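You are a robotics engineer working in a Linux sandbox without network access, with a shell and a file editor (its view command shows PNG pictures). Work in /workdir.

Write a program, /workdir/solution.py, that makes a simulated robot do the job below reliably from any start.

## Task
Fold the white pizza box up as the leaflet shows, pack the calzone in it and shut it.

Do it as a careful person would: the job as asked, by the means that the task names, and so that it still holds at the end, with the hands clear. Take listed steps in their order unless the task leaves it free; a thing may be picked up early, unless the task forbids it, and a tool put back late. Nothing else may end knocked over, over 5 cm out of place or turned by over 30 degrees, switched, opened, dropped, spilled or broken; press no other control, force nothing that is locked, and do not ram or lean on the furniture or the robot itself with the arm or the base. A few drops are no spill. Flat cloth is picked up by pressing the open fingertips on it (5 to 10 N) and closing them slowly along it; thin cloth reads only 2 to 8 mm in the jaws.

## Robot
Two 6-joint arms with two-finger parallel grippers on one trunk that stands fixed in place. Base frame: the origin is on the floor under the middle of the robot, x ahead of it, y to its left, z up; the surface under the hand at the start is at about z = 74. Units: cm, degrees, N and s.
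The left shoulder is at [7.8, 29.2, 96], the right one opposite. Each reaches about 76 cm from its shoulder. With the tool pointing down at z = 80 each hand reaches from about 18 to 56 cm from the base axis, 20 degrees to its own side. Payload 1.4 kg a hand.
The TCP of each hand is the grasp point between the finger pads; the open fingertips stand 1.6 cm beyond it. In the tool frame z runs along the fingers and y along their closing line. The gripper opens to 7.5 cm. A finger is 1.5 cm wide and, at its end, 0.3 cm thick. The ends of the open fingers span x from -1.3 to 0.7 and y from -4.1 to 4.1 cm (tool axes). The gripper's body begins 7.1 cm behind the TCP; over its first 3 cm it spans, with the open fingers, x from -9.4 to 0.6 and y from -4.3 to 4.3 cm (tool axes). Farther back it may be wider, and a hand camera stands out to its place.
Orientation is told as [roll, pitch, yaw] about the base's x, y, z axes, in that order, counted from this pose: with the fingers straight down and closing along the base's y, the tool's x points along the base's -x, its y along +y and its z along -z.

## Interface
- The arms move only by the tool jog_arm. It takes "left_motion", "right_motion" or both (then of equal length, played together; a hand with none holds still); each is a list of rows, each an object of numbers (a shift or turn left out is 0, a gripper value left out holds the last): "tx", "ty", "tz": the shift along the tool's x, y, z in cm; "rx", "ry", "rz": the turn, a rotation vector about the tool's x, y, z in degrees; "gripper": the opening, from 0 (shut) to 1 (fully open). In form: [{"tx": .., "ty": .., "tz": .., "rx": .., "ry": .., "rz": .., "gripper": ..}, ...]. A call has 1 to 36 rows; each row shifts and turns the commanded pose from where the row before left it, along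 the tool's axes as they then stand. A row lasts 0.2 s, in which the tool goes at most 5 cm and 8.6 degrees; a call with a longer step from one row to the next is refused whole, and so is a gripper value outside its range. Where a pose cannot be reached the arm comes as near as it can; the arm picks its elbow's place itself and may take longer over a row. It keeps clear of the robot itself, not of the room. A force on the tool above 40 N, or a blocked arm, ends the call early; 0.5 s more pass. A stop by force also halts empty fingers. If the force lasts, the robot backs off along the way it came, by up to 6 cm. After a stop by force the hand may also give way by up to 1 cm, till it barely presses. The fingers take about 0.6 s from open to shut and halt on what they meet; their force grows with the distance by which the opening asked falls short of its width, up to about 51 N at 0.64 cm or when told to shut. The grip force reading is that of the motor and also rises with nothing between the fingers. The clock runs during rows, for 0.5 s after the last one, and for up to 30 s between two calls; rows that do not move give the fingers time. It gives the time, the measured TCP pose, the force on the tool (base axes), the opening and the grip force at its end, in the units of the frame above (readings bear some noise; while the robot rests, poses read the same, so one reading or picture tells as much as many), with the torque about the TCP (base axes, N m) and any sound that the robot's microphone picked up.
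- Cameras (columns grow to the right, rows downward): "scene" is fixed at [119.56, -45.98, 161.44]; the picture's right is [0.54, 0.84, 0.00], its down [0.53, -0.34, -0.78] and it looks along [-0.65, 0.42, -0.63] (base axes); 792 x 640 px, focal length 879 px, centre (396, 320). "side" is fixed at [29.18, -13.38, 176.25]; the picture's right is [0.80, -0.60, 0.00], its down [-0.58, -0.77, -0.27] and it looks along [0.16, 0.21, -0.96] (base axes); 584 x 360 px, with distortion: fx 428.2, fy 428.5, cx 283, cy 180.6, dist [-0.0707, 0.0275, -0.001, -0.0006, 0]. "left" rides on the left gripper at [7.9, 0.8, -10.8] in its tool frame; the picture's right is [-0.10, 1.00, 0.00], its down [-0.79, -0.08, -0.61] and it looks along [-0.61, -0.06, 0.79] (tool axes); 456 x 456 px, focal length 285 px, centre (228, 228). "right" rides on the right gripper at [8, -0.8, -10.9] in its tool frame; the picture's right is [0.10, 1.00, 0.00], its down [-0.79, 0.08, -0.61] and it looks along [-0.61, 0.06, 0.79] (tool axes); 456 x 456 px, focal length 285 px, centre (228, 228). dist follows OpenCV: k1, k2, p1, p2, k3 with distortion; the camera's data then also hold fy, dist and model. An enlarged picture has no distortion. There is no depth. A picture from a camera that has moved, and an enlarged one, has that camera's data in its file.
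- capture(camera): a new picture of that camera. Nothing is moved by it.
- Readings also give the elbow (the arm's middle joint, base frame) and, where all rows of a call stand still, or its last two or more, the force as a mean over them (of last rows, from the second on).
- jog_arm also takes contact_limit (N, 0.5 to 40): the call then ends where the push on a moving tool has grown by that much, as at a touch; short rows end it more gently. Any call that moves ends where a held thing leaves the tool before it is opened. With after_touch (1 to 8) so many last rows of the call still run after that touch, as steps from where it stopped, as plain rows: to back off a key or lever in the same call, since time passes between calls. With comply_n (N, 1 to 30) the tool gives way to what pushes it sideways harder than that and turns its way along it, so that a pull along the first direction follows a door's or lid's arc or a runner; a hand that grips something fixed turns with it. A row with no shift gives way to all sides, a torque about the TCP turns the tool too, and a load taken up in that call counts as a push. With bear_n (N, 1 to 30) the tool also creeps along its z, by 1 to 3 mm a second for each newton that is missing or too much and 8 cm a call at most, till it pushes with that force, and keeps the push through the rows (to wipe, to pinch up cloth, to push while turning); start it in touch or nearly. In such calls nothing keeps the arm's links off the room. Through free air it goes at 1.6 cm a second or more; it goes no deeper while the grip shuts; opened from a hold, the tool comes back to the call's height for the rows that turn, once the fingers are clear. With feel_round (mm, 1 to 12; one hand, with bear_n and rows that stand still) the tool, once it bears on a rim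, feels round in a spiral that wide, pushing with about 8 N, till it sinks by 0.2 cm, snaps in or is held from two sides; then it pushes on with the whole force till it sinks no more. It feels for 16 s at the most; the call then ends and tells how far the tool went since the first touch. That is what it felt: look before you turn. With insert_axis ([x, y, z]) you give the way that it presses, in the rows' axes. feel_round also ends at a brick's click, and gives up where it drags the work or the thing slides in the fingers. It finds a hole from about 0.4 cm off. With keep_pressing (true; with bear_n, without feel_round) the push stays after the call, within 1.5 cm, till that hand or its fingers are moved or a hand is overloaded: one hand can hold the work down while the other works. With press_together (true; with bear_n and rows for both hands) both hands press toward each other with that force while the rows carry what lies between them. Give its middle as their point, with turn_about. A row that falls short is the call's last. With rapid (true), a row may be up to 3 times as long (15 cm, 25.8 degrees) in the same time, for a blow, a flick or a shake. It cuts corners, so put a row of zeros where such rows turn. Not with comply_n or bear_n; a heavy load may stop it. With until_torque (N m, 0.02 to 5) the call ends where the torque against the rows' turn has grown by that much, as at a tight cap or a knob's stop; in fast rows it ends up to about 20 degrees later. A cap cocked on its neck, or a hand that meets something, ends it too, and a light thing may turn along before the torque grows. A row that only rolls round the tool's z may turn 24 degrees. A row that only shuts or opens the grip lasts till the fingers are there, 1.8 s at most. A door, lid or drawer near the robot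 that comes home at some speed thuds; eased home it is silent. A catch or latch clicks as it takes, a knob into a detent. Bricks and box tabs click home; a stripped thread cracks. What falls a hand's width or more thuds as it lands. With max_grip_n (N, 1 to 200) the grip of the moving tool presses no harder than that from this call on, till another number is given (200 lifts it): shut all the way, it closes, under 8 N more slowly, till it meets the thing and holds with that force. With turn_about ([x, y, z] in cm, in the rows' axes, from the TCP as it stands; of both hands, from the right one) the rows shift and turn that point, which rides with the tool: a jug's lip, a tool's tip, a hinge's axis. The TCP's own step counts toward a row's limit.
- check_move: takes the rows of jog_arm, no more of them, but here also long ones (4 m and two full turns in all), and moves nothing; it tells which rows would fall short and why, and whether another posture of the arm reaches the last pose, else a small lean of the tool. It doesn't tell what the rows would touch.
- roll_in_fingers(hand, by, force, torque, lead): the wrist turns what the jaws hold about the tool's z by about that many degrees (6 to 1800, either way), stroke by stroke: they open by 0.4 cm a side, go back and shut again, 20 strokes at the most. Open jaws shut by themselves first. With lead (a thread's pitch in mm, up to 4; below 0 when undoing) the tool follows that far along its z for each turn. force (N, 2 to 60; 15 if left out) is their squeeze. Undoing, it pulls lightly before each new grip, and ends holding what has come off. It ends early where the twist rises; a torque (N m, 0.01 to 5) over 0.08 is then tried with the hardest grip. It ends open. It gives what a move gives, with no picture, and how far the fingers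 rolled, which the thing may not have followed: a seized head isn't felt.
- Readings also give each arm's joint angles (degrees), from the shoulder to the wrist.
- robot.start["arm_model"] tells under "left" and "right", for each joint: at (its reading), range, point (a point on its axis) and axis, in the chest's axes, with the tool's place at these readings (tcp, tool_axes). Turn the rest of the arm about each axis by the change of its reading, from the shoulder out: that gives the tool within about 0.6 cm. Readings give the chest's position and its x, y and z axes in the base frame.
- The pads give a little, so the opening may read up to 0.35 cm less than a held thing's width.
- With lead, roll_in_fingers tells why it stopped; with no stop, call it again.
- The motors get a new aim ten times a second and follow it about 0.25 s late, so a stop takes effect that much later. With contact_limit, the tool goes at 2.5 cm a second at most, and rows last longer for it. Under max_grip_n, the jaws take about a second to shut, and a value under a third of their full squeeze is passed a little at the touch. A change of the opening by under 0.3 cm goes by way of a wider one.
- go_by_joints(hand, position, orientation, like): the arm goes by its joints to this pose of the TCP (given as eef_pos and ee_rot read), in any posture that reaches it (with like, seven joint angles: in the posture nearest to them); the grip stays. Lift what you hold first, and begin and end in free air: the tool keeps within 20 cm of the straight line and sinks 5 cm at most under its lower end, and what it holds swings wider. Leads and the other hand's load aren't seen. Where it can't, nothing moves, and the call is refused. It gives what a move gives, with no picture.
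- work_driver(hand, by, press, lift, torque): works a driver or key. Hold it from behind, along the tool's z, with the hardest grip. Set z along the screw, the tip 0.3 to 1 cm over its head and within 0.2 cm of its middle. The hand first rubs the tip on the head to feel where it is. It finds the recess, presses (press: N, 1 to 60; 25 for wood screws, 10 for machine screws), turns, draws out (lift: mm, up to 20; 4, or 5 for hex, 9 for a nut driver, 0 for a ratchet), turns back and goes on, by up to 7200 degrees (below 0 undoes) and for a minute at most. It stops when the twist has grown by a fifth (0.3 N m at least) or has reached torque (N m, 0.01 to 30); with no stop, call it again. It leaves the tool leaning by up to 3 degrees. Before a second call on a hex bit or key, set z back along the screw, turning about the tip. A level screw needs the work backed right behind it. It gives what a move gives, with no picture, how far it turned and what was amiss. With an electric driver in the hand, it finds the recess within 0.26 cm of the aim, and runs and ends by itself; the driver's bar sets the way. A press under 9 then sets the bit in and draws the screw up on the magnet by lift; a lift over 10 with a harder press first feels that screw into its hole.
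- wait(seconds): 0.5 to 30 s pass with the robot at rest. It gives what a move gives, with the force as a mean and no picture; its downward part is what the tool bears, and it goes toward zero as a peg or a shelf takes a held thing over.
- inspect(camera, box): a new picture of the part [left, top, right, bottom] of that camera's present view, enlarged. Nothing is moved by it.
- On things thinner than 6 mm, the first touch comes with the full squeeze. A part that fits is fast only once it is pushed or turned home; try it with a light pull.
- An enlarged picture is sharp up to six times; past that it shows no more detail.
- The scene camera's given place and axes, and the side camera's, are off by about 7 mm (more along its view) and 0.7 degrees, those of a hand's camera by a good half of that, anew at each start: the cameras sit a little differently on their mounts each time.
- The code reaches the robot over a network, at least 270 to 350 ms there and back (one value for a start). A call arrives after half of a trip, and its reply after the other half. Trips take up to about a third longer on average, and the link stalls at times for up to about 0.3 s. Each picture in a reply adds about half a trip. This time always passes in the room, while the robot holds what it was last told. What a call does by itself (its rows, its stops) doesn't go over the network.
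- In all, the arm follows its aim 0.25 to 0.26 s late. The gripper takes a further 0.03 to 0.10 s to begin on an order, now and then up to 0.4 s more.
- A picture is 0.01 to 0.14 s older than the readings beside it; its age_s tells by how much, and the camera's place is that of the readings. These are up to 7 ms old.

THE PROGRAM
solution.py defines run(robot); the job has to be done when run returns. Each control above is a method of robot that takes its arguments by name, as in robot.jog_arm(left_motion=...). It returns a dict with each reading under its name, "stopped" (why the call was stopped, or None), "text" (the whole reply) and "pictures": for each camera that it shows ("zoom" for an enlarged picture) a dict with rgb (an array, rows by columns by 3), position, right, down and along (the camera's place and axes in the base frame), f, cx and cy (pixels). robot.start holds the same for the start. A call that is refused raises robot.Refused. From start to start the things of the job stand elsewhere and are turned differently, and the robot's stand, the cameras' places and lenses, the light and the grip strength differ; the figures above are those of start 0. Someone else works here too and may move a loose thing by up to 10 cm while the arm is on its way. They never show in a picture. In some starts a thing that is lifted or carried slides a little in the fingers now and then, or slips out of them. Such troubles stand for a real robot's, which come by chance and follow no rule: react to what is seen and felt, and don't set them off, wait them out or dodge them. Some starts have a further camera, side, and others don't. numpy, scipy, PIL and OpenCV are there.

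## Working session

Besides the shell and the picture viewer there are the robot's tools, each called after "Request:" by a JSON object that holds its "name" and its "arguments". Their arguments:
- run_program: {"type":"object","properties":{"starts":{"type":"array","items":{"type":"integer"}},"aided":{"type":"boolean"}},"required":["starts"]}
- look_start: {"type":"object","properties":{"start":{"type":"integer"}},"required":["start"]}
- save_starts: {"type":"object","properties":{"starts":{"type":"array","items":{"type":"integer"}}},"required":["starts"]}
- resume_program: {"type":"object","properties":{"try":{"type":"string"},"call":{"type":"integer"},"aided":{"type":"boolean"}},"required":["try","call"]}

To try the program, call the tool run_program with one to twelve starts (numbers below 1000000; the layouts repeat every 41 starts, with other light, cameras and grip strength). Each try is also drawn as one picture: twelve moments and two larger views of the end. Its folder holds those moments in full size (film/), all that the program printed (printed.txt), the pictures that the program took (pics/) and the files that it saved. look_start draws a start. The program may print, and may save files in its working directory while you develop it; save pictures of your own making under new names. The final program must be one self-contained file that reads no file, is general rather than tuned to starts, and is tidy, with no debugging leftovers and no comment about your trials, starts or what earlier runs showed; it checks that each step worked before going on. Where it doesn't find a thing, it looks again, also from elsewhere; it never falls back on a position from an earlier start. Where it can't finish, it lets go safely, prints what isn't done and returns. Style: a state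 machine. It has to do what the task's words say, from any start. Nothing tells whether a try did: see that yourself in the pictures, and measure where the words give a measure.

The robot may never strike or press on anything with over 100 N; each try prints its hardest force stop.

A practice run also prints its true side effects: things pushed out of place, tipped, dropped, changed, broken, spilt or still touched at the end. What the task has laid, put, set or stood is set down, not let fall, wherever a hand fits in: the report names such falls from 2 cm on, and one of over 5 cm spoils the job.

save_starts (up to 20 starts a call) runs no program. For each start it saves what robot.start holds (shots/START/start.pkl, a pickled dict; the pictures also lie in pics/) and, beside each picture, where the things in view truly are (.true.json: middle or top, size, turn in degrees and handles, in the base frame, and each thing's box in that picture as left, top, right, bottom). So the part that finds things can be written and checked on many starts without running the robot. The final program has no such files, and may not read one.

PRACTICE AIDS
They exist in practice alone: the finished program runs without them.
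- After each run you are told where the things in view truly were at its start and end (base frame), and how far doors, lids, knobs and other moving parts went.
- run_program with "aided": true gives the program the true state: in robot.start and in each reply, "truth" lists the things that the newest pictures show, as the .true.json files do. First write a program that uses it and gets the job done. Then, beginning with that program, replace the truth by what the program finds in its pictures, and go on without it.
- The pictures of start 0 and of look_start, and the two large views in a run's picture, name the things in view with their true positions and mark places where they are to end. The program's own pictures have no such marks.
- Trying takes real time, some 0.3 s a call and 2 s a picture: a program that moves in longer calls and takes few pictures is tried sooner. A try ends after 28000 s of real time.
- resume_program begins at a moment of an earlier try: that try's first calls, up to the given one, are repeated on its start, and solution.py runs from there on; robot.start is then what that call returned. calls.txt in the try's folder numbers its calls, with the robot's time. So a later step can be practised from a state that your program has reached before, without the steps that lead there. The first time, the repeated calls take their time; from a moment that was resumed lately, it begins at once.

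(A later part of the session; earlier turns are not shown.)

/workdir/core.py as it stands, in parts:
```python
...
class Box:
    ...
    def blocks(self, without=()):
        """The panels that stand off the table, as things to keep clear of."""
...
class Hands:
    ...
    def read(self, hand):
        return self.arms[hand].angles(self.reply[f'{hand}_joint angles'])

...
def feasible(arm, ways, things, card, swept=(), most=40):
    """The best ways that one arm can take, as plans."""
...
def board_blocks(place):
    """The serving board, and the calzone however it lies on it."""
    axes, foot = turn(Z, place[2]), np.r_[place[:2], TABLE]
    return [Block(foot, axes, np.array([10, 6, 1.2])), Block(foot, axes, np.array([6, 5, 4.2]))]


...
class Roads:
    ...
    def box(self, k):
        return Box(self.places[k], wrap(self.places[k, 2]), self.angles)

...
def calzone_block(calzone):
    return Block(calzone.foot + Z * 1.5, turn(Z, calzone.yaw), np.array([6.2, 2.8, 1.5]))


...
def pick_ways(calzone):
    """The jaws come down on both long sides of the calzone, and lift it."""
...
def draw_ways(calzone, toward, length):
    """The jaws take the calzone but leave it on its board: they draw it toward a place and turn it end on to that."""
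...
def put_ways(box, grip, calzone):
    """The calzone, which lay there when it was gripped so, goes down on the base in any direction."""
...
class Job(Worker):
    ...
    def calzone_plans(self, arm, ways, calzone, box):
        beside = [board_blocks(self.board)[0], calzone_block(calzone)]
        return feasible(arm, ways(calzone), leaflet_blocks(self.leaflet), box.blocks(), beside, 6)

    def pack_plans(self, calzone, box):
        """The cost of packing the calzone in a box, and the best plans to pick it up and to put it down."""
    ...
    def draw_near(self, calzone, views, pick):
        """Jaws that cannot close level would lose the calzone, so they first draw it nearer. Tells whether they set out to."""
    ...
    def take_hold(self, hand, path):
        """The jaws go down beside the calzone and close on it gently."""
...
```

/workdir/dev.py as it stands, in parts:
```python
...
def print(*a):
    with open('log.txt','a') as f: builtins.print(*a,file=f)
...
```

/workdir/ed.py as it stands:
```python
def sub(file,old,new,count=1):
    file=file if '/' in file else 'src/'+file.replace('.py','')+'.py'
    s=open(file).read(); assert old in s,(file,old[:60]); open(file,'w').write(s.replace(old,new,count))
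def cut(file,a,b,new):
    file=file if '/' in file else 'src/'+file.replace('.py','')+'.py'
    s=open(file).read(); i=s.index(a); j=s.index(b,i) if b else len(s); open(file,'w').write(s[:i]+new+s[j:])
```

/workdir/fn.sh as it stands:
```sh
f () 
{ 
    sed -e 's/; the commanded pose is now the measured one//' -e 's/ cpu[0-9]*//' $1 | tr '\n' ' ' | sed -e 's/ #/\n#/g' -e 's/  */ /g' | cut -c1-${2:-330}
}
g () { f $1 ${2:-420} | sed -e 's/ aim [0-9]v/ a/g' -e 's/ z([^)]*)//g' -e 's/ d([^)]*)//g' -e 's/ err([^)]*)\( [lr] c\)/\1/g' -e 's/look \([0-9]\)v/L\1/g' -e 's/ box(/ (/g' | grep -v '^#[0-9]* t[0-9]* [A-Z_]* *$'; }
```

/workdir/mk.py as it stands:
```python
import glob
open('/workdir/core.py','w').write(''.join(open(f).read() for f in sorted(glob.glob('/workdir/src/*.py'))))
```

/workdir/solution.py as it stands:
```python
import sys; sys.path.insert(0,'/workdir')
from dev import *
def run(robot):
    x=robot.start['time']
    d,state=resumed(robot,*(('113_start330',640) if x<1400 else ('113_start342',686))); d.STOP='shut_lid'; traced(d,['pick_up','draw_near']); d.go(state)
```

```bash
cd /workdir && . ./fn.sh; for r in $(ls -d runs/11[4-9]*); do echo $r; g $r/log.txt 500; cut -c1-220 $r/trace.txt; done
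```

```text
runs/114_start330
#640 t1372 PACK calzone (70.7 -13.9 75.2 -48.8) ([70.5, -13.7, 76.7], -47.0) calzone (70.6 -13.9 75.2 -46.4) ([70.5, -13.7, 76.7], -47.0) calzone (70.6 -13.9 75.2 -47.8) ([70.5, -13.7, 76.7], -47.0) !! 655 ['stopped in row 5 (right hand): the held thing left the tool']
#660 t1400 PACK calzone (71.9 -12.1 75.2 -25.8) ([71.9, -11.8, 76.7], -27.0) calzone (71.9 -11.9 75.2 -26.2) ([71.9, -11.8, 76.7], -27.0) calzone (71.9 -12.0 75.2 -26.2) ([71.9, -11.8, 76.7], -27.0) L4 (44.1 -10.2 15.8) fw=90 wt=87 iw=92 bw=13 l=-3 lf=58 ls=89 llw=94 lfe=90 lbe=89 rs=89 rlw=97 rfe=90 rbe=93
#680 t1419 PACK calzone (72.4 -11.4 75.2 -20.6) ([72.4, -11.3, 76.7], -21.0) calzone (72.7 -11.5 75.2 -20.6) ([72.4, -11.3, 76.7], -21.0) calzone (72.6 -11.5 75.2 -21.6) ([72.4, -11.3, 76.7], -21.0) !! 695 ['stopped in row 8 (right hand): the held thing left the tool']
#700 t1446 PACK calzone (73.1 -10.0 75.2 -8.0) ([73.2, -9.7, 76.7], -10.0) calzone (73.5 -10.1 75.2 -9.4) ([73.2, -9.7, 76.7], -10.0) calzone (73.3 -10.1 75.2 -8.4) ([73.2, -9.7, 76.7], -10.0) !! 715 ['stopped in row 5 (right hand): the held thing left the tool']
#720 t1470 PACK calzone (74.9 -6.9 74.0 -29.1) ([74.8, -6.9, 76.1], -23.0) !! 726 ['right hand out of reach, approached as far as the arm can: row 16 (row 16: joint 4 at its end (1 is at the shoulder); short by 0.6 cm and 1.0 degrees)'] Trouble while packing the calzone: the right hand was stopped: out of reach
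#726 t1480 RECOVER L4 (42.6 -11.0 8.9) bw=16
#730 t1480 PACK calzone (74.8 -6.9 74.0 -27.7) ([74.8, -6.9, 76.1], -23.0) board True [ 70.6 -14.9 -45. ] [74.8, -6.9, 76.1] calzone (74.8 -6.9 74.0 -27.7) ([74.8, -6.9, 76.1], -23.0) Trouble while packing the calzone: there is no place for the box where the arms reach it
#740 t1487 RECOVER L4 (42.7 -11.0 8.9) 
#744 t1487 PACK calzone (74.9 -6.9 74.0 -27.7) ([74.8, -6.9, 76.1], -23.0) board True [ 70.6 -14.9 -43.12] [74.8, -6.9, 76.1] calzone (74.9 -6.9 74.0 -27.7) ([74.8, -6.9, 76.1], -23.0) Trouble while packing the calzone: there is no place for the box where the arms reach it
#754 t1515 RECOVER L4 (42.7 -11.0 8.9) 
#758 t1515 PACK calzone (74.9 -6.9 74.0 -28.1) ([74.8, -6.9, 76.1], -23.0) board True [ 70.6 -14.9 -43.12] [74.8, -6.9, 76.1] calzone (74.9 -6.9 74.0 -27.7) ([74.8, -6.9, 76.1], -23.0) Trouble while packing the calzone: there is no place for the box where the arms reach it
#768 t1541 RECOVER L4 (42.7 -11.0 8.9) 
#772 t1541 PACK calzone (74.9 -6.9 74.0 -27.7) ([74.8, -6.9, 76.1], -23.0) board True [ 70.6 -14.9 -43.12] [74.8, -6.9, 76.1] calzone (74.9 -6.9 74.0 -28.1) ([74.8, -6.9, 76.1], -23.0) Trouble while packing the calzone: there is no place for the box where the arms reach it
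#782 t1568 RECOVER L4 (42.7 -11.0 8.9) 
#786 t1568 PACK calzone (74.9 -6.9 74.0 -28.6) ([74.8, -6.9, 76.1], -23.0) board True [ 70.6 -14.9 -43.12] [74.8, -6.9, 76.1] calzone (74.9 -6.9 74.0 -28.1) ([74.8, -6.9, 76.1], -23.0) Trouble while packing the calzone: there is no place for the box where the arms reach it
#796 t1597 RECOVER L4 (42.7 -11.0 8.9) 
#800 t1597 PACK calzone (74.9 -6.9 74.0 -27.7) ([74.8, -6.9, 76.1], -23.0) board True [ 70.6 -14.9 -43.12] [74.8, -6.9, 76.1] calzone (74.9 -6.9 74.0 -28.1) ([74.8, -6.9, 76.1], -23.0) Trouble while packing the calzone: there is no place for the box where the arms reach it
#810 t1626 RECOVER L4 (42.7 -11.0 8.9) 
#814 t1626 PACK calzone (74.9 -6.9 74.0 -28.1) ([74.8, -6.9, 76.1], -23.0) board True [ 70.6 -14.9 -43.12] [74.8, -6.9, 76.1] calzone (74.9 -6.9 74.0 -27.7) ([74.8, -6.9, 76.1], -23.0) Trouble while packing the calzone: there is no place for the box where the arms reach it
#824 t1654 RECOVER L4 (42.7 -11.0 8.9) 
#828 t1654 PACK calzone (74.9 -6.9 74.0 -28.1) ([74.8, -6.9, 76.1], -23.0) board True [ 70.6 -14.9 -43.12] [74.8, -6.9, 76.1] calzone (74.9 -6.9 74.0 -27.2) ([74.8, -6.9, 76.1], -23.0) Trouble while packing the calzone: there is no place for the box where the arms reach it
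#838 t1683 RECOVER L4 (42.7 -11.0 8.9) 
#842 t1683 PACK calzone (74.9 -6.9 74.0 -27.7) ([74.8, -6.9, 76.1], -23.0) board True [ 70.6 -14.9 -45. ] [74.8, -6.9, 76.1] calzone (74.9 -6.9 74.0 -27.7) ([74.8, -6.9, 76.1], -23.0) Trouble while packing the calzone: there is no place for the box where the arms reach it
#852 t1711 RECOVER L4 (42.7 -11.0 8.9) 
#856 t1711 PACK calzone (74.9 -6.9 74.0 -27.7) ([74.8, -6.9, 76.1], -23.0) board True [ 70.6 -14.9 -43.12] [74.8, -6.9, 76.1] calzone (74.9 -6.9 74.0 -27.7) ([74.8, -6.9, 76.1], -23.0) Trouble while packing the calzone: there is no place for the box where the arms reach it
#866 t1740 RECOVER L4 (42.7 -11.0 8.9) 
#870 t1740 PACK calzone (74.9 -6.9 74.0 -27.7) ([74.8, -6.9, 76.1], -23.0) board True [ 70.6 -14.9 -43.12] [74.8, -6.9, 76.1] calzone (74.9 -6.9 74.0 -27.7) ([74.8, -6.9, 76.1], -23.0) Trouble while packing the calzone: there is no place for the box where the arms reach it
#880 t1768 RECOVER L4 (42.7 -11.0 8.9) Not done: packing the calzone; shutting the lid; pressing the lid home; putting the serving board back. END t1768 calls 884 pics 194 
650 draw_near r goal(23.3 -9.3 6.3) lag(0.2 -0.0 0.3) rot(-0 -1 -0) f(0 0 0) w7.50 | fw90 wt87 iw92 bw13 l-3 lf58 ls89 llw94 lfe90 lbe89 rs89 rlw97 rfe90 rbe93 b(-0.1 0.1 0.0) cz[70.5, -13.7, 76.7] -47.0 tip(68.8 -12.8 7
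652 draw_near r goal(24.4 -9.6 3.5) lag(-0.2 -0.1 -0.4) rot(0 0 -0) f(0 0 0) w7.50 | b(-0.1 0.1 0.0) cz[70.7, -13.6, 76.7] -47.0 tip(70.4 -12.6 78.0) 
654 draw_near r goal(24.4 -9.6 3.5) lag(0.1 -0.0 0.8) rot(-0 -1 -0) f(0 0 -2) w4.23 | b(-0.1 0.1 0.0) cz[71.7, -12.9, 76.7] -34.0 tip(70.1 -12.8 76.7) 
656 draw_near r goal(21.6 -9.6 3.5) lag(-1.5 0.1 0.5) rot(-0 1 5) f(0 0 0) w3.69 | b(-0.1 0.1 0.0) cz[71.4, -12.5, 76.7] -24.0 tip(69.1 -13.1 77.0) stopped in row 5 (right hand): the held thing left the tool; the command
658 draw_near r goal(21.6 -9.6 3.5) lag(-0.1 -0.2 0.2) rot(0 0 0) f(0 0 0) w0.00 | b(-0.1 0.1 0.0) cz[71.8, -11.9, 76.7] -22.0 tip(67.6 -13.2 77.3) 
660 draw_near r goal(18.6 -9.5 13.9) lag(-0.2 -0.2 0.2) rot(0 0 0) f(0 0 0) w7.46 | b(-0.1 0.1 0.0) cz[71.9, -11.8, 76.7] -27.0 tip(64.7 -14.0 87.7) 
670 pick_up r goal(24.4 -8.1 5.9) lag(0.2 -0.1 0.4) rot(0 -1 -0) f(0 0 0) w7.46 | b(-0.1 0.1 0.0) cz[71.9, -11.8, 76.7] -27.0 tip(69.6 -11.3 79.5) 
672 pick_up r goal(25.7 -8.5 3.3) lag(-0.0 -0.1 -0.1) rot(0 -0 -0) f(0 0 0) w7.46 | b(-0.1 0.1 0.0) cz[71.9, -11.8, 76.7] -27.0 tip(71.2 -11.2 77.4) 
674 pick_up r goal(25.7 -8.5 3.3) lag(0.0 -0.0 0.5) rot(0 0 0) f(0 0 -2) w4.33 | b(-0.1 0.1 0.0) cz[72.4, -11.0, 76.9] -22.0 tip(71.1 -11.3 76.7) 
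676 pick_up r goal(22.3 -7.5 13.4) lag(-0.4 0.0 0.0) rot(0 1 -0) f(0 0 0) w7.50 | b(-0.1 0.1 0.0) cz[72.4, -11.3, 76.7] -21.0 tip(68.0 -11.2 87.4) 
690 draw_near r goal(26.2 -8.7 6.2) lag(0.3 -0.4 0.4) rot(0 -0 -0) f(0 0 0) w7.50 | b(-0.1 0.1 -0.0) cz[72.4, -11.3, 76.7] -21.0 tip(71.3 -11.1 79.8) 
692 draw_near r goal(27.6 -9.3 3.7) lag(-0.2 0.2 -0.3) rot(-0 0 1) f(0 0 0) w7.50 | b(-0.1 0.1 -0.0) cz[72.4, -11.3, 76.7] -21.0 tip(73.5 -11.7 77.9) 
694 draw_near r goal(27.6 -9.3 3.7) lag(0.1 0.2 0.7) rot(-0 -1 0) f(0 0 -2) w4.06 | b(-0.1 0.1 -0.0) cz[73.0, -10.6, 76.8] -20.0 tip(73.3 -11.8 77.0) 
696 draw_near r goal(26.4 -9.0 3.7) lag(-0.9 0.4 0.0) rot(-0 1 8) f(0 0 0) w2.57 | b(-0.1 0.1 -0.0) cz[73.1, -10.0, 76.7] -10.0 tip(73.0 -11.8 77.6) stopped in row 8 (right hand): the held thing left the tool; the comman
698 draw_near r goal(26.4 -9.0 3.7) lag(-0.4 0.4 -0.4) rot(0 1 1) f(0 0 0) w0.00 | b(-0.1 0.1 -0.0) cz[73.2, -9.9, 76.7] -9.0 tip(72.5 -11.9 78.1) 
700 draw_near r goal(22.3 -9.0 13.5) lag(-0.2 -0.0 0.2) rot(0 -0 0) f(0 0 0) w7.48 | bw16 b(-1.7 -0.3 -6.8) cz[73.2, -9.7, 76.7] -10.0 tip(68.2 -12.7 87.3) 
710 draw_near r goal(25.9 -7.1 6.2) lag(-0.1 -0.2 -0.1) rot(-0 0 -0) f(0 0 0) w7.48 | b(-1.7 -0.3 -6.8) cz[73.2, -9.7, 76.7] -10.0 tip(71.0 -9.7 80.4) 
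712 draw_near r goal(27.5 -7.4 3.7) lag(-0.2 -0.1 -0.3) rot(-0 1 0) f(0 0 0) w7.48 | b(-1.7 -0.3 -6.8) cz[73.2, -9.7, 76.7] -10.0 tip(72.8 -9.6 78.0) 
714 draw_near r goal(27.5 -7.4 3.7) lag(0.2 -0.0 0.9) rot(-0 -1 0) f(0 0 -2) w4.28 | b(-1.7 -0.3 -6.8) cz[73.4, -9.2, 76.7] -13.0 tip(72.3 -9.8 76.7) 
716 draw_near r goal(26.5 -7.5 3.7) lag(-0.5 0.1 0.1) rot(-0 1 3) f(0 0 0) w2.72 | b(-1.7 -0.3 -6.8) cz[73.7, -8.4, 76.7] -7.0 tip(72.2 -10.1 77.6) stopped in row 5 (right hand): the held thing left the tool; the command
718 draw_near r goal(26.5 -7.5 3.7) lag(-0.2 0.0 -0.0) rot(0 1 1) f(0 0 0) w0.00 | b(-1.7 -0.3 -6.8) cz[74.5, -7.2, 76.2] -21.0 tip(71.9 -10.2 77.7) 
720 draw_near r goal(22.4 -7.6 13.5) lag(-0.1 -0.2 0.1) rot(0 0 0) f(0 0 0) w7.48 | b(-1.7 -0.3 -6.8) cz[74.8, -6.9, 76.1] -23.0 tip(67.8 -11.1 87.4) 
runs/115_start342
#686 t1436 PACK calzone (70.3 -17.2 75.2 92.3) ([70.5, -17.0, 76.7], 92.0) calzone (70.3 -17.3 75.2 93.3) ([70.5, -17.0, 76.7], 92.0) calzone (70.3 -17.3 75.2 92.8) ([70.5, -17.0, 76.7], 92.0)
#704 t1460 PACK calzone (68.6 -17.7 75.2 67.0) ([68.7, -17.8, 76.7], 66.0) calzone (68.4 -17.9 75.2 65.6) ([68.7, -17.8, 76.7], 66.0) calzone (68.4 -17.9 75.2 65.6) ([68.7, -17.8, 76.7], 66.0)
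#722 t1482 PACK calzone (67.6 -18.6 75.2 38.9) ([67.8, -18.4, 76.7], 37.0) calzone (67.5 -18.5 75.2 36.6) ([67.8, -18.4, 76.7], 37.0) calzone (67.5 -18.5 75.2 36.6) ([67.8, -18.4, 76.7], 37.0) !! 738 ['stopped in row 8 (right hand): the held thing left the tool'] L4 (52.9 0.8 28.0) fw=90 wt=85 iw=94 bw=13 l=-3 lf=60 ls=90 llw=93 lfe=90 lbe=87 rs=91 rlw=95 rfe=90 rbe=89
#745 t1506 PACK calzone (65.4 -18.8 75.2 40.8) ([65.5, -18.6, 76.7], 37.0) calzone (65.3 -18.7 75.2 37.0) ([65.5, -18.6, 76.7], 37.0) calzone (65.3 -18.7 75.2 37.0) ([65.5, -18.6, 76.7], 37.0) L4 (52.9 0.7 27.9) 
#768 t1535 PACK calzone (53.4 0.9 74.3 36.6) ([53.7, 1.0, 75.8], 37.0) STOPPED END t1535 calls 772 pics 59 
696 draw_near r goal(6.2 -24.4 6.3) lag(0.3 0.2 0.1) rot(0 -0 0) f(0 0 0) w7.50 | fw90 wt85 iw94 bw13 l-3 lf60 ls90 llw93 lfe90 lbe87 rs91 rlw95 rfe90 rbe89 b(-0.1 -0.0 0.2) cz[70.5, -17.0, 76.7] 92.0 tip(69.7 -18.2 80.2
698 draw_near r goal(7.5 -23.9 3.6) lag(-0.2 -0.1 -0.2) rot(-0 0 -0) f(0 0 0) w7.50 | b(-0.1 -0.0 0.2) cz[70.5, -17.0, 76.7] 92.0 tip(70.8 -16.6 77.8) 
700 draw_near r goal(7.5 -23.9 3.6) lag(0.0 -0.2 0.8) rot(-1 -1 -0) f(0 0 -2) w5.36 | b(-0.1 -0.0 0.2) cz[71.0, -17.1, 76.7] 91.0 tip(70.6 -16.6 76.8) 
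702 draw_near r goal(5.1 -23.4 3.6) lag(-0.1 -0.2 0.8) rot(-0 -0 -1) f(0 0 0) w5.36 | b(-0.1 -0.0 0.2) cz[68.7, -17.8, 76.7] 66.0 tip(68.4 -17.3 76.8) 
704 draw_near r goal(1.5 -23.2 13.7) lag(-0.6 -0.2 0.3) rot(-0 0 -0) f(0 0 0) w7.50 | b(-0.1 -0.0 0.2) cz[68.7, -17.8, 76.7] 66.0 tip(65.6 -18.6 87.4) 
714 draw_near r goal(4.3 -23.9 5.2) lag(0.2 0.0 -0.0) rot(-0 -0 -0) f(0 0 0) w7.50 | b(-0.1 -0.0 0.2) cz[68.7, -17.8, 76.7] 66.0 tip(67.8 -18.5 79.2) 
716 draw_near r goal(5.5 -23.5 2.5) lag(-0.1 -0.1 -0.1) rot(0 0 -0) f(0 0 0) w7.50 | b(-0.1 -0.0 0.2) cz[68.7, -17.8, 76.7] 66.0 tip(68.8 -17.3 76.6) 
718 draw_near r goal(5.5 -23.5 2.5) lag(-0.1 -0.2 0.7) rot(-0 -0 -0) f(0 0 -2) w5.48 | b(-0.1 -0.0 0.2) cz[68.8, -17.7, 76.7] 62.0 tip(68.8 -17.2 75.8) 
720 draw_near r goal(4.3 -23.4 2.5) lag(-0.1 0.2 0.6) rot(0 -0 0) f(0 0 0) w5.48 | b(-0.1 -0.0 0.2) cz[67.8, -18.4, 76.7] 37.0 tip(67.9 -18.0 75.9) 
722 draw_near r goal(0.9 -23.1 12.8) lag(-0.4 -0.0 0.1) rot(0 1 0) f(0 0 0) w7.48 | b(-0.1 -0.0 0.2) cz[67.8, -18.4, 76.7] 37.0 tip(65.0 -19.0 86.6) 
733 pick_up r goal(3.2 -24.0 4.8) lag(0.2 -0.0 0.2) rot(-0 -1 -0) f(0 0 0) w7.48 | b(-0.1 -0.0 0.2) cz[67.8, -18.4, 76.7] 37.0 tip(66.8 -19.0 78.7) 
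735 pick_up r goal(4.4 -23.8 2.1) lag(0.0 0.0 -0.1) rot(0 0 0) f(0 0 0) w7.48 | b(-0.1 -0.0 0.2) cz[67.8, -18.4, 76.7] 37.0 tip(68.0 -18.2 76.2) 
737 pick_up r goal(4.4 -23.8 2.1) lag(0.0 -0.0 0.6) rot(-0 -0 0) f(0 0 -2) w5.28 | b(-0.1 -0.0 0.2) cz[67.9, -18.5, 76.7] 36.0 tip(68.0 -18.2 75.5) 
739 pick_up r goal(1.1 -24.3 12.4) lag(-0.5 -0.2 0.5) rot(0 0 -0) f(0 0 0) w3.60 | b(-0.1 -0.0 0.2) cz[65.5, -18.6, 76.7] 37.0 tip(65.6 -19.8 85.8) stopped in row 8 (right hand): the held thing left the tool; the command
741 pick_up r goal(1.1 -24.3 12.4) lag(-0.1 0.0 0.7) rot(-0 -0 0) f(0 0 0) w1.20 | b(-0.1 -0.0 0.2) cz[65.5, -18.6, 76.7] 37.0 tip(65.4 -20.2 85.7) 
755 pick_up r goal(1.3 -23.0 4.9) lag(0.1 0.2 -0.2) rot(-0 -0 0) f(0 0 0) w7.48 | b(-0.1 -0.0 0.2) cz[65.5, -18.6, 76.7] 37.0 tip(64.9 -19.1 79.1) 
757 pick_up r goal(2.3 -22.8 2.0) lag(0.0 -0.3 0.2) rot(-0 -0 -0) f(0 0 0) w7.48 | b(-0.1 -0.0 0.2) cz[65.5, -18.6, 76.7] 37.0 tip(65.5 -18.1 75.8) 
759 pick_up r goal(2.3 -22.8 2.0) lag(0.1 -0.2 0.6) rot(0 -1 -0) f(0 0 -2) w5.28 | b(-0.1 -0.0 0.2) cz[65.4, -18.6, 76.7] 37.0 tip(65.5 -18.2 75.4) 
761 pick_up r goal(-0.4 -23.3 12.5) lag(0.3 -0.5 1.4) rot(-0 -2 0) f(0 0 0) w5.28 | b(-0.1 -0.0 0.2) cz[62.8, -19.8, 86.3] 37.0 tip(63.0 -19.7 85.2) 
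763 pack r goal(0.5 0.1 1.1) lag(-0.4 0.0 -0.5) rot(0 0 0) f(0 0 0) w5.28 
764 pack r goal(0.5 0.1 10.6) lag(-0.4 0.1 -0.1) rot(0 1 0) f(0 0 0) w7.48 
```

```bash
cd /workdir; ls; ls src; wc -l src/*.py; grep -n "draw_near\|draw_ways" -r src; nproc; uptime
```

```text
__pycache__
a1.py
a2.py
a3.py
batch.py
cm.pkl
cmap.py
cmap0.txt
cmap1.txt
cmap_hoist.npy
cmap_iw.npy
cmap_lbe.npy
cmap_lfP.npy
cmap_lfS.npy
cmap_lfe.npy
cmap_lsP.npy
cmap_lsS.npy
cmap_lwP.npy
cmap_lwS.npy
cmap_raise.npy
cmap_rbe.npy
cmap_rfe.npy
cmap_roll.npy
cmap_rsP.npy
cmap_rsS.npy
cmap_rwP.npy
cmap_rwS.npy
cmap_shut.npy
core.py
cshow.py
dev.py
e1.py
e2.py
ed.py
fit22.pkl
fn.sh
kin.py
lay.py
layouts.pkl
lg
lib.py
m1.txt
m2.txt
mk.py
mkb.py
mock.py
mockA.txt
mockB.txt
mz.py
o.py
o1.txt
o2.py
o2.txt
off.py
old
p1.py
p2.py
p3.py
p4.py
p5.py
p6.py
pics
pst.py
replay.py
runs
s36.py
shots
snap
sol_104.py
solution.py
src
src_094
src_1240
start0
t1.py
t10.py
t11.py
t12.py
t13.py
t14.py
t15.py
t16.py
t2.py
t3.py
t4.py
t40.py
t41.py
t42.py
t43.py
t44.py
t45.py
t46.py
t47.py
t48.py
t49.py
t5.py
t50.py
t51.py
t52.py
t53.py
t6.py
t60.py
t61.py
t62.py
t63.py
t64.py
t65.py
t66.py
t7.py
t8.py
t9.py
todo.txt
tools.py
top.py
tr.sh
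v
vis.py
whatif.py
why.py
a_base.py
b_arm.py
c_box.py
d_hands.py
e_plan.py
f_work.py
g_folds.py
h_see.py
i_eyes.py
j_work.py
k_job.py
    85 src/a_base.py
   184 src/b_arm.py
   135 src/c_box.py
   136 src/d_hands.py
   244 src/e_plan.py
   279 src/f_work.py
   357 src/g_folds.py
   250 src/h_see.py
   319 src/i_eyes.py
   294 src/j_work.py
   470 src/k_job.py
  2753 total
src/g_folds.py:340:def draw_ways(calzone, toward, length):
src/k_job.py:320:        if self.draw_near(calzone, views, pick):
src/k_job.py:347:    def draw_near(self, calzone, views, pick):
src/k_job.py:352:        ways = partial(draw_ways, toward=pick.arm.foot, length=2.5 / (1 + draws))
2
 14:20:53 up 21:35,  0 users,  load average: 0.01, 0.01, 0.02
```

```bash
cd /workdir; grep -n "def " src/k_job.py; sed -n '/def pack/,/def shut_lid/p' src/k_job.py | head -260; sed -n '/def pick_ways/,/def put_ways/p' src/g_folds.py
```

```text
39:    def __init__(self, robot):
43:    def run(self, state='survey'):
63:    def give_up(self, state):
69:    def recover(self):
75:    def move_board(self):
86:    def survey(self):
99:    def find_things(self, views):
104:    def calibrate(self):
126:    def crease_front(self):
133:    def wanting(self, names, angle, ease):
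137:    def one_of(self, names):
141:    def fold(self, name, stroke, top, hold, rest):
150:    def raise_sides(self):
157:    def fold_ears(self):
178:    def square_sides(self):
189:    def raise_front(self):
204:    def roll_front(self):
240:    def flap_wanting(self):
243:    def fold_flap(self):
250:    def fold_wings(self):
257:    def raise_lid(self):
273:    def see_calzone(self, views, near, span):
284:    def locate_calzone(self):
295:    def calzone_plans(self, arm, ways, calzone, box):
299:    def pack_plans(self, calzone, box):
309:    def pack(self):
337:    def close_in(self, plan, calzone, views):
347:    def draw_near(self, calzone, views, pick):
364:    def take_hold(self, hand, path):
373:    def pick_up(self, hand, path):
384:    def shut_lid(self):
414:    def back_off(self, hand, path):
421:    def press_lid(self):
438:    def is_shut(self):
441:    def return_board(self):
450:    def finish(self):
457:def tour(plans, start, count):
469:def run(robot):
    def pack_plans(self, calzone, box):
        """The cost of packing the calzone in a box, and the best plans to pick it up and to put it down."""
        best, things = (np.inf, None, None), leaflet_blocks(self.leaflet)
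        picks = [pick for arm in self.arms.values() for pick in self.calzone_plans(arm, pick_ways, calzone, box)]
        for pick in picks:
            worse = pick.cost - min(other.cost for other in picks)
            for put in feasible(pick.arm, put_ways(box, pick.path[2], calzone), things, box.blocks(), most=1):
                best = min(best, (2 * worse + put.cost, pick, put), key=lambda plans: plans[0])
        return best

    def pack(self):
        hands = self.hands
        calzone, views = self.locate_calzone()
        ends = calzone.foot + level(calzone.yaw) * np.array([[-5.2], [5.2]])
        if np.abs((ends - self.box.middle) @ self.box.axes).max() < 8.3:
            self.contents = [calzone_block(calzone)]
            return 'shut_lid'
        self.arrange(lambda box, _: self.pack_plans(calzone, box)[0])
        _, pick, put = self.pack_plans(calzone, self.box)
        if pick is None:
            raise Trouble('no arm reaches both the calzone and the box')
        if self.draw_near(calzone, views, pick):
            return 'pack'
        self.make_way(put)
        hand, calzone = pick.hand, self.close_in(pick, calzone, views)
        if calzone is None:
            return 'pack'
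        path = nearest_path(pick_ways(calzone), pick.path[1], 0)
        if self.pick_up(hand, path):
            self.travel(hand, put.q[0], 0, SOFT_GRIP, load=5)
        if hands.opening(hand) > 2 and hands.goal[hand].gap == 0:
            path = nearest_path(put_ways(self.box, path[2], calzone), put.path[1], 0)
            hands.move(hand, [shut_jaws(pose) for pose in path[1:3]], 1.5, max_grip_n=SOFT_GRIP)
            hands.move(hand, path[3:4] * 4 + path[4:], 2)
        hands.settle(hand)
        self.look(self.box)
        return 'pack'

    def close_in(self, plan, calzone, views):
        """Go to a plan's start and look at the calzone from there. Gives its place, or None if it has been moved."""
        self.make_way(plan)
        self.approach(plan)
        close = [self.eyes.take(camera, points=calzone.foot + RING * 12) for camera in (plan.hand, *self.eyes.fixed)]
        seen = self.see_calzone(close, calzone.foot, 4)
        if seen is None or np.linalg.norm(seen.foot - calzone.foot) > 1.8 or abs(wrap(seen.yaw - calzone.yaw, 180)) > 15:
            return None
        return self.see_calzone(views + close, calzone.foot, 4) or seen

    def draw_near(self, calzone, views, pick):
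        """Jaws that cannot close level would lose the calzone, so they first draw it nearer. Tells whether they set out to."""
        hands, hand, draws = self.hands, pick.hand, self.strokes['draw']
        if abs(pick.path[2].axes[2, 1]) < sin(9) or draws > 2:
            return False
        ways = partial(draw_ways, toward=pick.arm.foot, length=2.5 / (1 + draws))
        plans = self.calzone_plans(pick.arm, ways, calzone, self.box)
        calzone = plans and self.close_in(plans[0], calzone, views)
        if calzone:
            self.strokes['draw'] += 1
            path = nearest_path(ways(calzone), plans[0].path[1], 0)
            self.take_hold(hand, path)
            hands.move(hand, [shut_jaws(path[3])], 0.8, max_grip_n=SOFT_GRIP)
            hands.move(hand, path[3:4] * 4 + path[4:], 2)
            hands.settle(hand)
        return bool(plans)

    def take_hold(self, hand, path):
        """The jaws go down beside the calzone and close on it gently."""
        hands = self.hands
        self.come_down(hand, path)
        hands.track({hand: path[2:3]}, 3)
        grip = shut_jaws(hands.goal[hand])
        grip = grip._replace(force=grip.force - Z * 1.5)
        hands.move(hand, [shut_jaws(grip, JAWS)] * 3 + [grip] * 9, max_grip_n=SOFT_GRIP)

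    def pick_up(self, hand, path):
        """Lift the calzone, unless the jaws have caught only its narrow end or its top."""
        hands = self.hands
        self.take_hold(hand, path)
        if hands.opening(hand) < 4.9 - 0.4 * self.strokes['pick']:
            self.strokes['pick'] += 1
            hands.move(hand, path[2:3] * 4 + path[3:], 2)
            return False
        hands.move(hand, [shut_jaws(path[3])], 1.5, max_grip_n=SOFT_GRIP)
        return hands.opening(hand) > 2

    def shut_lid(self):
def pick_ways(calzone):
    """The jaws come down on both long sides of the calzone, and lift it."""
    choices = np.array(list(itertools.product((0, -1.5, 1.5), (0, -12, 12, -24, 24), range(-60, 61, 10), range(-24, 25, 6), (0, 180))))
    place, skew, tilt, lean, flip = choices.T
    axes = turn(Z, calzone.yaw + skew) @ turn(X, lean) @ turn(Y, tilt) @ turn(Z, flip) @ DOWN
    low = 0.35 + JAWS / 2 * np.abs(axes[:, 2, 1]) + 0.75 * np.abs(axes[:, 2, 0])
    tips = calzone.foot + level(calzone.yaw) * place[:, None] + Z * low[:, None] + axes[..., 2] * [0.8, 0.8, 0]
    back = unit(Z - axes[..., 2])
    tips = np.stack([tips + back * 7.5, tips + back * 3, tips, tips + back * 8 + Z * 3], 1)
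    cost = (place / 1.2) ** 2 + (skew / 14) ** 2 + (tilt / 45) ** 2 + (lean / 9) ** 2
    return Ways(tips, axes[:, None], np.full(4, JAWS), np.zeros((4, 3)), cost)


def draw_ways(calzone, toward, length):
    """The jaws take the calzone but leave it on its board: they draw it toward a place and turn it end on to that."""
    ways, reach = pick_ways(calzone), (calzone.foot - toward) * [1, 1, 0]
    spins = turn(Z, np.clip(wrap(bearing(reach) - bearing(ways.axes[..., 2])), -25, 25))
    drawn = calzone.foot - unit(reach) * length + apply(spins, ways.tips[:, 2:] - calzone.foot)
    axes = np.concatenate([ways.axes] * 3 + [spins @ ways.axes] * 2, 1)
    return Ways(np.concatenate([ways.tips[:, :3], drawn], 1), axes, np.full(5, JAWS), np.zeros((5, 3)), ways.cost)


def put_ways(box, grip, calzone):
```

```bash
cd /workdir; cp -r src src_1420; cat > /tmp/p.py <<'E'
from ed import *
sub('k_job', """        if self.draw_near(calzone, views, pick):
            return 'pack'
""", "")
cut('k_job', "    def draw_near(self", "    def take_hold(self", "")
cut('g_folds', "def draw_ways(", "def put_ways(", "")
E
PYTHONPATH=. python3 /tmp/p.py; python3 mk.py; python3 -m pyflakes core.py 2>&1 | head; diff <(sed -n '/^class Job/,$p' runs/113_start330/solution.py) <(sed -n '/^class Job/,$p' core.py) | head -150; awk 'length>130' core.py | wc -l; wc -l core.py; grep -n "open(\|import \|pickle\|truth" core.py
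```

```text
python3.13: No module named pyflakes
76a77
>                     self.make_way(plan)
258a260,263
>     def calzone_plans(self, arm, ways, calzone, box):
>         beside = [board_blocks(self.board)[0], calzone_block(calzone)]
>         return feasible(arm, ways(calzone), leaflet_blocks(self.leaflet), box.blocks(), beside, 6)
> 
261,263c266,267
<         best, beside = (np.inf, None, None), [board_blocks(self.board)[0], calzone_block(calzone)]
<         things = leaflet_blocks(self.leaflet)
<         picks = [pick for arm in self.arms.values() for pick in feasible(arm, pick_ways(calzone), things, box.blocks(), beside, 6)]
---
>         best, things = (np.inf, None, None), leaflet_blocks(self.leaflet)
>         picks = [pick for arm in self.arms.values() for pick in self.calzone_plans(arm, pick_ways, calzone, box)]
281,282d284
<         hand = pick.hand
<         self.make_way(pick)
284,287c286,287
<         self.approach(pick)
<         close = [self.eyes.take(camera, points=calzone.foot + RING * 12) for camera in (hand, *self.eyes.fixed)]
<         seen = self.see_calzone(close, calzone.foot, 4)
<         if seen is None or np.linalg.norm(seen.foot - calzone.foot) > 1.8 or abs(wrap(seen.yaw - calzone.yaw, 180)) > 15:
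---
>         hand, calzone = pick.hand, self.close_in(pick, calzone, views)
>         if calzone is None:
289d288
<         calzone = self.see_calzone(views + close, calzone.foot, 4) or seen
301,302c300,311
<     def pick_up(self, hand, path):
<         """Grip the calzone gently and lift it, unless the jaws have caught only its narrow end or its top."""
---
>     def close_in(self, plan, calzone, views):
>         """Go to a plan's start and look at the calzone from there. Gives its place, or None if it has been moved."""
>         self.make_way(plan)
>         self.approach(plan)
>         close = [self.eyes.take(camera, points=calzone.foot + RING * 12) for camera in (plan.hand, *self.eyes.fixed)]
>         seen = self.see_calzone(close, calzone.foot, 4)
>         if seen is None or np.linalg.norm(seen.foot - calzone.foot) > 1.8 or abs(wrap(seen.yaw - calzone.yaw, 180)) > 15:
>             return None
>         return self.see_calzone(views + close, calzone.foot, 4) or seen
> 
>     def take_hold(self, hand, path):
>         """The jaws go down beside the calzone and close on it gently."""
308a318,322
> 
>     def pick_up(self, hand, path):
>         """Lift the calzone, unless the jaws have caught only its narrow end or its top."""
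>         hands = self.hands
>         self.take_hold(hand, path)
403,542d416
< 
< sys.modules['core'].__dict__.update(globals())
< for _c in list(globals().values()):
<     if isinstance(_c,type) and _c.__module__=='<run_path>': _c.__module__='core'
< import builtins, pickle, time, traceback, glob
< cv2.setNumThreads(1)
< np.set_printoptions(suppress=True,precision=2,linewidth=200)
< def print(*a):
<     with open('log.txt','a') as f: builtins.print(*a,file=f)
< def short(k): return ''.join(w[0] for w in k.split())
< def vec(v,n=1): return '('+' '.join(f'{x:.{n}f}' for x in v)+')'
< class Spy:
<     def __init__(s,robot): s.r=robot; s.start=robot.start; s.Refused=robot.Refused; s.truth={}; s.n=0; s.pics=0; s.take(robot.start)
<     def take(s,r):
<         for t in r.get('truth') or []: s.truth[t['name'].replace('white pizza box ','').replace('white pizza ','')]=t
<     def __getattr__(s,k):
<         if k.startswith('__'): raise AttributeError(k)
<         def f(**a):
<             r=getattr(s.r,k)(**a); s.n+=1; s.take(r); s.pics+=len(r.get('pictures') or {})
<             extra=[l[:200] for l in r['text'].split('\n') if l and not l.startswith(('time','left_','right_','chest','stops so far')) and 'joints allow' not in l]
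<             if extra and k in('jog_arm','wait'): print('  !!',s.n,extra)
<             return r
<         return f
< class Stop(Exception): pass
< class Dev(Job):
<     FIX=False; STOP=None; LIMIT=3400; TROUBLES=99; SHARE=9
<     def __init__(s,robot,start=None):
<         s.spy=Spy(robot)
<         if start: s.spy.start=start
<         else: pickle.dump({k:({c:{**p,'rgb':np.zeros(p['rgb'].shape[:2]+(0,),np.uint8)} for c,p in v.items()} if k=='pictures' else v) for k,v in robot.start.items()},open('start.pkl','wb'))
<         super().__init__(s.spy); s.gauge=np.zeros(3); s.taken=[]; s.t0=time.process_time(); s.shown={}; s.count=Counter()
<         view_of=s.eyes.view_of
<         def noted(camera,picture,blocks):
<             v=view_of(camera,picture,blocks); s.taken.append(dict(camera=camera,pic=s.spy.pics,reply={k:x for k,x in s.hands.reply.items() if k.endswith(('angles','width'))},blocks=blocks)); return v
<         s.eyes.view_of=noted
<         for name in STATES: setattr(s,name,s.wrapped(name,getattr(s,name)))
<     KEEP=('home','box','leaflet','board','edge','strokes','contents','gauge','interrupted')
<     def wrapped(s,name,f):
<         def g():
<             if name!='recover' and s.edge is not None:
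<                 s.dump('state',dict(call=s.spy.n,state=name,errors=s.eyes.errors,aim=s.hands.aim,goal=s.hands.goal,**{k:getattr(s,k) for k in s.KEEP}))
<             s.count[name]+=1
<             if name==s.STOP or s.hands.reply['time']>s.LIMIT or s.count['recover']>s.TROUBLES or s.count[name]>STATES[name][1]*s.SHARE+1: raise Stop
<             if (name,s.spy.n)!=getattr(s,'last',None): print(f"#{s.spy.n} t{s.hands.reply['time']:.0f} cpu{time.process_time()-s.t0:.0f} {name.upper()}")
<             r=f()
<             if name in('survey','calibrate') and s.box is not None:
<                 t=s.true(); print('  ',r,'box',vec(numbers_of(s.box)[:3]),'leaf',s.leaflet,'board',s.board,'edge',s.edge and (round(bearing(s.edge[0])),round(s.edge[1],1)))
<                 s.dump('views',dict(kind=name,taken=s.taken,true=t and numbers_of(t))); s.taken=[]
<                 if t and name=='calibrate':
<                     s.gauge=numbers_of(s.box)[:3]-numbers_of(t)[:3]; print('   gauge',s.gauge)
<                 if name=='calibrate':
<                     for c,e in s.eyes.errors.items(): print('   ',c,vec(e))
<             return r
<         return g
<     def dump(s,file,x):
<         with open(file+'.pkl','ab') as f: pickle.dump(x,f)
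<     def true(s):
<         t=s.spy.truth
<         if 'box' not in t: return None
<         b=t['box']; yaw=b['yaw']
<         if 'front wall' in t and 'back wall' in t and abs(b['tilt'])<3:
<             y=bearing(np.array(t['back wall']['pivot'])-t['front wall']['pivot'])-90
<             if abs(wrap(y-yaw))<1: yaw=y
<         return Box(b['centre'],yaw,{k:v['now'] for k,v in t.items() if 'now' in v})
<     def report(s,kind,expected,loose,extra=''):
<         t=s.true(); n=len(s.taken)
<         s.dump('views',dict(kind=kind,call=s.spy.n,taken=s.taken,expected=numbers_of(expected),loose=loose,got=numbers_of(s.box),true=t and numbers_of(t),gauge=s.gauge,errors=s.eyes.errors)); s.taken=[]
<         A=(t or s.box).angles; line=f'   {kind} {n}v'; bad=False
<         if t:
<             d=numbers_of(s.box)-numbers_of(t); d[:3]-=s.gauge; d[2]=wrap(d[2]); e=dict(zip(NAMES[1:],d[3:])); e['inner wall']+=e.pop('wall top')
<             bad=np.abs(d[:2]).max()>1 or abs(d[2])>3 or max(map(abs,e.values()))>10
<             line+=f' err{vec(d[:3])}'*bool(np.abs(d[:2]).max()>.25 or abs(d[2])>.8)+''.join(f' E{short(k)}{v:+.0f}' for k,v in e.items() if abs(v)>3.5)+' BAD'*bool(bad)+f" tilt{s.spy.truth['box']['tilt']}"*(s.spy.truth['box']['tilt']>1)
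<         if kind=='look':
<             line+=f' box{vec(numbers_of(s.box)[:3])} '+' '.join(f'{short(k)}={v:.0f}' for k,v in A.items() if abs(v-s.shown.get(k,0))>2.5 or k in loose); s.shown={k:v if abs(v-s.shown.get(k,0))>2.5 or k in loose else s.shown.get(k,0) for k,v in A.items()}
<         print(line+extra)
<         if bad and s.FIX: s.box=box_from(numbers_of(t)+np.r_[s.gauge,np.zeros(14)])
<     def look(s,expected,loose=()):
<         try: super().look(expected,loose)
<         finally: s.report('look',expected,loose)
<     def aim(s,plan,ways):
<         was=s.box; path=None
<         try: path=super().aim(plan,ways); return path
<         finally: s.report('aim',was,(),f' {plan.hand[0]} c{plan.cost:.1f} z{vec(plan.path[1].axes[:,2]@was.axes)}'+(f' d{vec(path[1].tip-plan.path[1].tip)}' if path else ''))
<     def better_place(s,rate):
<         t=time.process_time(); r=super().better_place(rate)
<         if r: print(f"   goal {vec(numbers_of(r)[:3])} {time.process_time()-t:.0f}s")
<         return r
<     def carry(s,p): print('   carry'); super().carry(p)
<     def see_board(s,*a):
<         r=super().see_board(*a); print('   board',r,s.board,s.spy.truth.get('calzone',{}).get('centre')); return r
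<     def drag(s,g): print('   drag',g); super().drag(g)
<     def slide(s,p): print('   slide'); super().slide(p)
<     def see_calzone(s,views,near,span):
<         c=super().see_calzone(views,near,span); t=s.spy.truth.get('calzone')
<         s.dump('views',dict(kind='calzone',call=s.spy.n,taken=s.taken,near=near,span=span,true=t,errors=s.eyes.errors)); s.taken=[]
<         print('   calzone',c and vec(np.r_[c.foot,c.yaw]),t and (t['centre'],t['yaw'])); return c
<     def go(s,state='survey'):
<         try: s.run(state)
<         except Stop: print('STOPPED')
<         except Exception: print(traceback.format_exc())
12
2725 core.py
2:import itertools
3:from collections import Counter, namedtuple
4:from contextlib import suppress
5:from copy import copy
6:from functools import cached_property, partial
8:import cv2
9:import numpy as np
10:from scipy.sparse import coo_matrix
11:from scipy.sparse.csgraph import dijkstra
12:from scipy.spatial.transform import Rotation
```

```bash
cd /workdir; cat > /tmp/p.py <<'E'
from ed import *
cut('k_job', "    def calzone_plans(self", "    def pack_plans(self", "")
sub('k_job', """        picks = [pick for arm in self.arms.values() for pick in self.calzone_plans(arm, pick_ways, calzone, box)]
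""", """        ways, beside = pick_ways(calzone), [board_blocks(self.board)[0], calzone_block(calzone)]
        picks = [pick for arm in self.arms.values() for pick in feasible(arm, ways, things, box.blocks(), beside, 6)]
""")
E
PYTHONPATH=. python3 /tmp/p.py; python3 mk.py; cp core.py solution.py; python3 - <<'E'
import ast,builtins,re
src=open('solution.py').read(); t=ast.parse(src)
names={n.id for n in ast.walk(t) if isinstance(n,ast.Name) and isinstance(n.ctx,ast.Load)}
defs={n.id for n in ast.walk(t) if isinstance(n,ast.Name) and isinstance(n.ctx,ast.Store)}|{n.name for n in ast.walk(t) if isinstance(n,(ast.FunctionDef,ast.ClassDef))}|{n.arg for n in ast.walk(t) if isinstance(n,ast.arg)}|{(a.asname or a.name) for n in ast.walk(t) if isinstance(n,(ast.Import,ast.ImportFrom)) for a in n.names}|{n.name for n in ast.walk(t) if isinstance(n,ast.ExceptHandler)}
print('undefined',names-defs-set(dir(builtins)))
for n in ast.walk(t):
    if isinstance(n,(ast.FunctionDef,ast.ClassDef)) and len(re.findall(r'\b'+n.name+r'\b',src))<2: print('unused',n.name)
for n in t.body:
    if isinstance(n,ast.Assign):
        for x in ast.walk(n.targets[0]):
            if isinstance(x,ast.Name) and len(re.findall(r'\b'+x.id+r'\b',src))<2: print('unused',x.id)
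E
sed -n '/def pack_plans/,/def close_in/p' solution.py; timeout 100 python3 mock.py 3 | tail -5
```

```text
undefined set()
    def pack_plans(self, calzone, box):
        """The cost of packing the calzone in a box, and the best plans to pick it up and to put it down."""
        best, things = (np.inf, None, None), leaflet_blocks(self.leaflet)
        ways, beside = pick_ways(calzone), [board_blocks(self.board)[0], calzone_block(calzone)]
        picks = [pick for arm in self.arms.values() for pick in feasible(arm, ways, things, box.blocks(), beside, 6)]
        for pick in picks:
            worse = pick.cost - min(other.cost for other in picks)
            for put in feasible(pick.arm, put_ways(box, pick.path[2], calzone), things, box.blocks(), most=1):
                best = min(best, (2 * worse + put.cost, pick, put), key=lambda plans: plans[0])
        return best

    def pack(self):
        hands = self.hands
        calzone, views = self.locate_calzone()
        ends = calzone.foot + level(calzone.yaw) * np.array([[-5.2], [5.2]])
        if np.abs((ends - self.box.middle) @ self.box.axes).max() < 8.3:
            self.contents = [calzone_block(calzone)]
            return 'shut_lid'
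        self.arrange(lambda box, _: self.pack_plans(calzone, box)[0])
        _, pick, put = self.pack_plans(calzone, self.box)
        if pick is None:
            raise Trouble('no arm reaches both the calzone and the box')
        self.make_way(put)
        hand, calzone = pick.hand, self.close_in(pick, calzone, views)
        if calzone is None:
            return 'pack'
        path = nearest_path(pick_ways(calzone), pick.path[1], 0)
        if self.pick_up(hand, path):
            self.travel(hand, put.q[0], 0, SOFT_GRIP, load=5)
        if hands.opening(hand) > 2 and hands.goal[hand].gap == 0:
            path = nearest_path(put_ways(self.box, path[2], calzone), put.path[1], 0)
            hands.move(hand, [shut_jaws(pose) for pose in path[1:3]], 1.5, max_grip_n=SOFT_GRIP)
            hands.move(hand, path[3:4] * 4 + path[4:], 2)
        hands.settle(hand)
        self.look(self.box)
        return 'pack'

    def close_in(self, plan, calzone, views):
3 cpu 36 sim 1132 calls 482 iw:1 <raising the side walls: the serving board is in the way> DRAG[ 72. -29. 169.] [38,2,50 0s] S ls:1 ls:1 rs:0 [38,-4,38 1s] Cr rs:1 ls:1 rs:2 [32,-4,14 1s] Cl rs:2 [44,-18,22 5s] Cr ls:3 ls:0 rs:0 [28,-2,6 3s] Cr fw:1 [38,-12,18 1s] Cr lf:2 lf:1 [46,-20,22 1s] Cr llw:0 [50,-22,6 2s] Cr llw:1 [48,-22,26 0s] Cr rlw:0 rlw:2 bw:2 pick [32,4,10 2s] Cr bw:3 DRAG[ 53. -13. 169.] bw:3 <DONE>
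```

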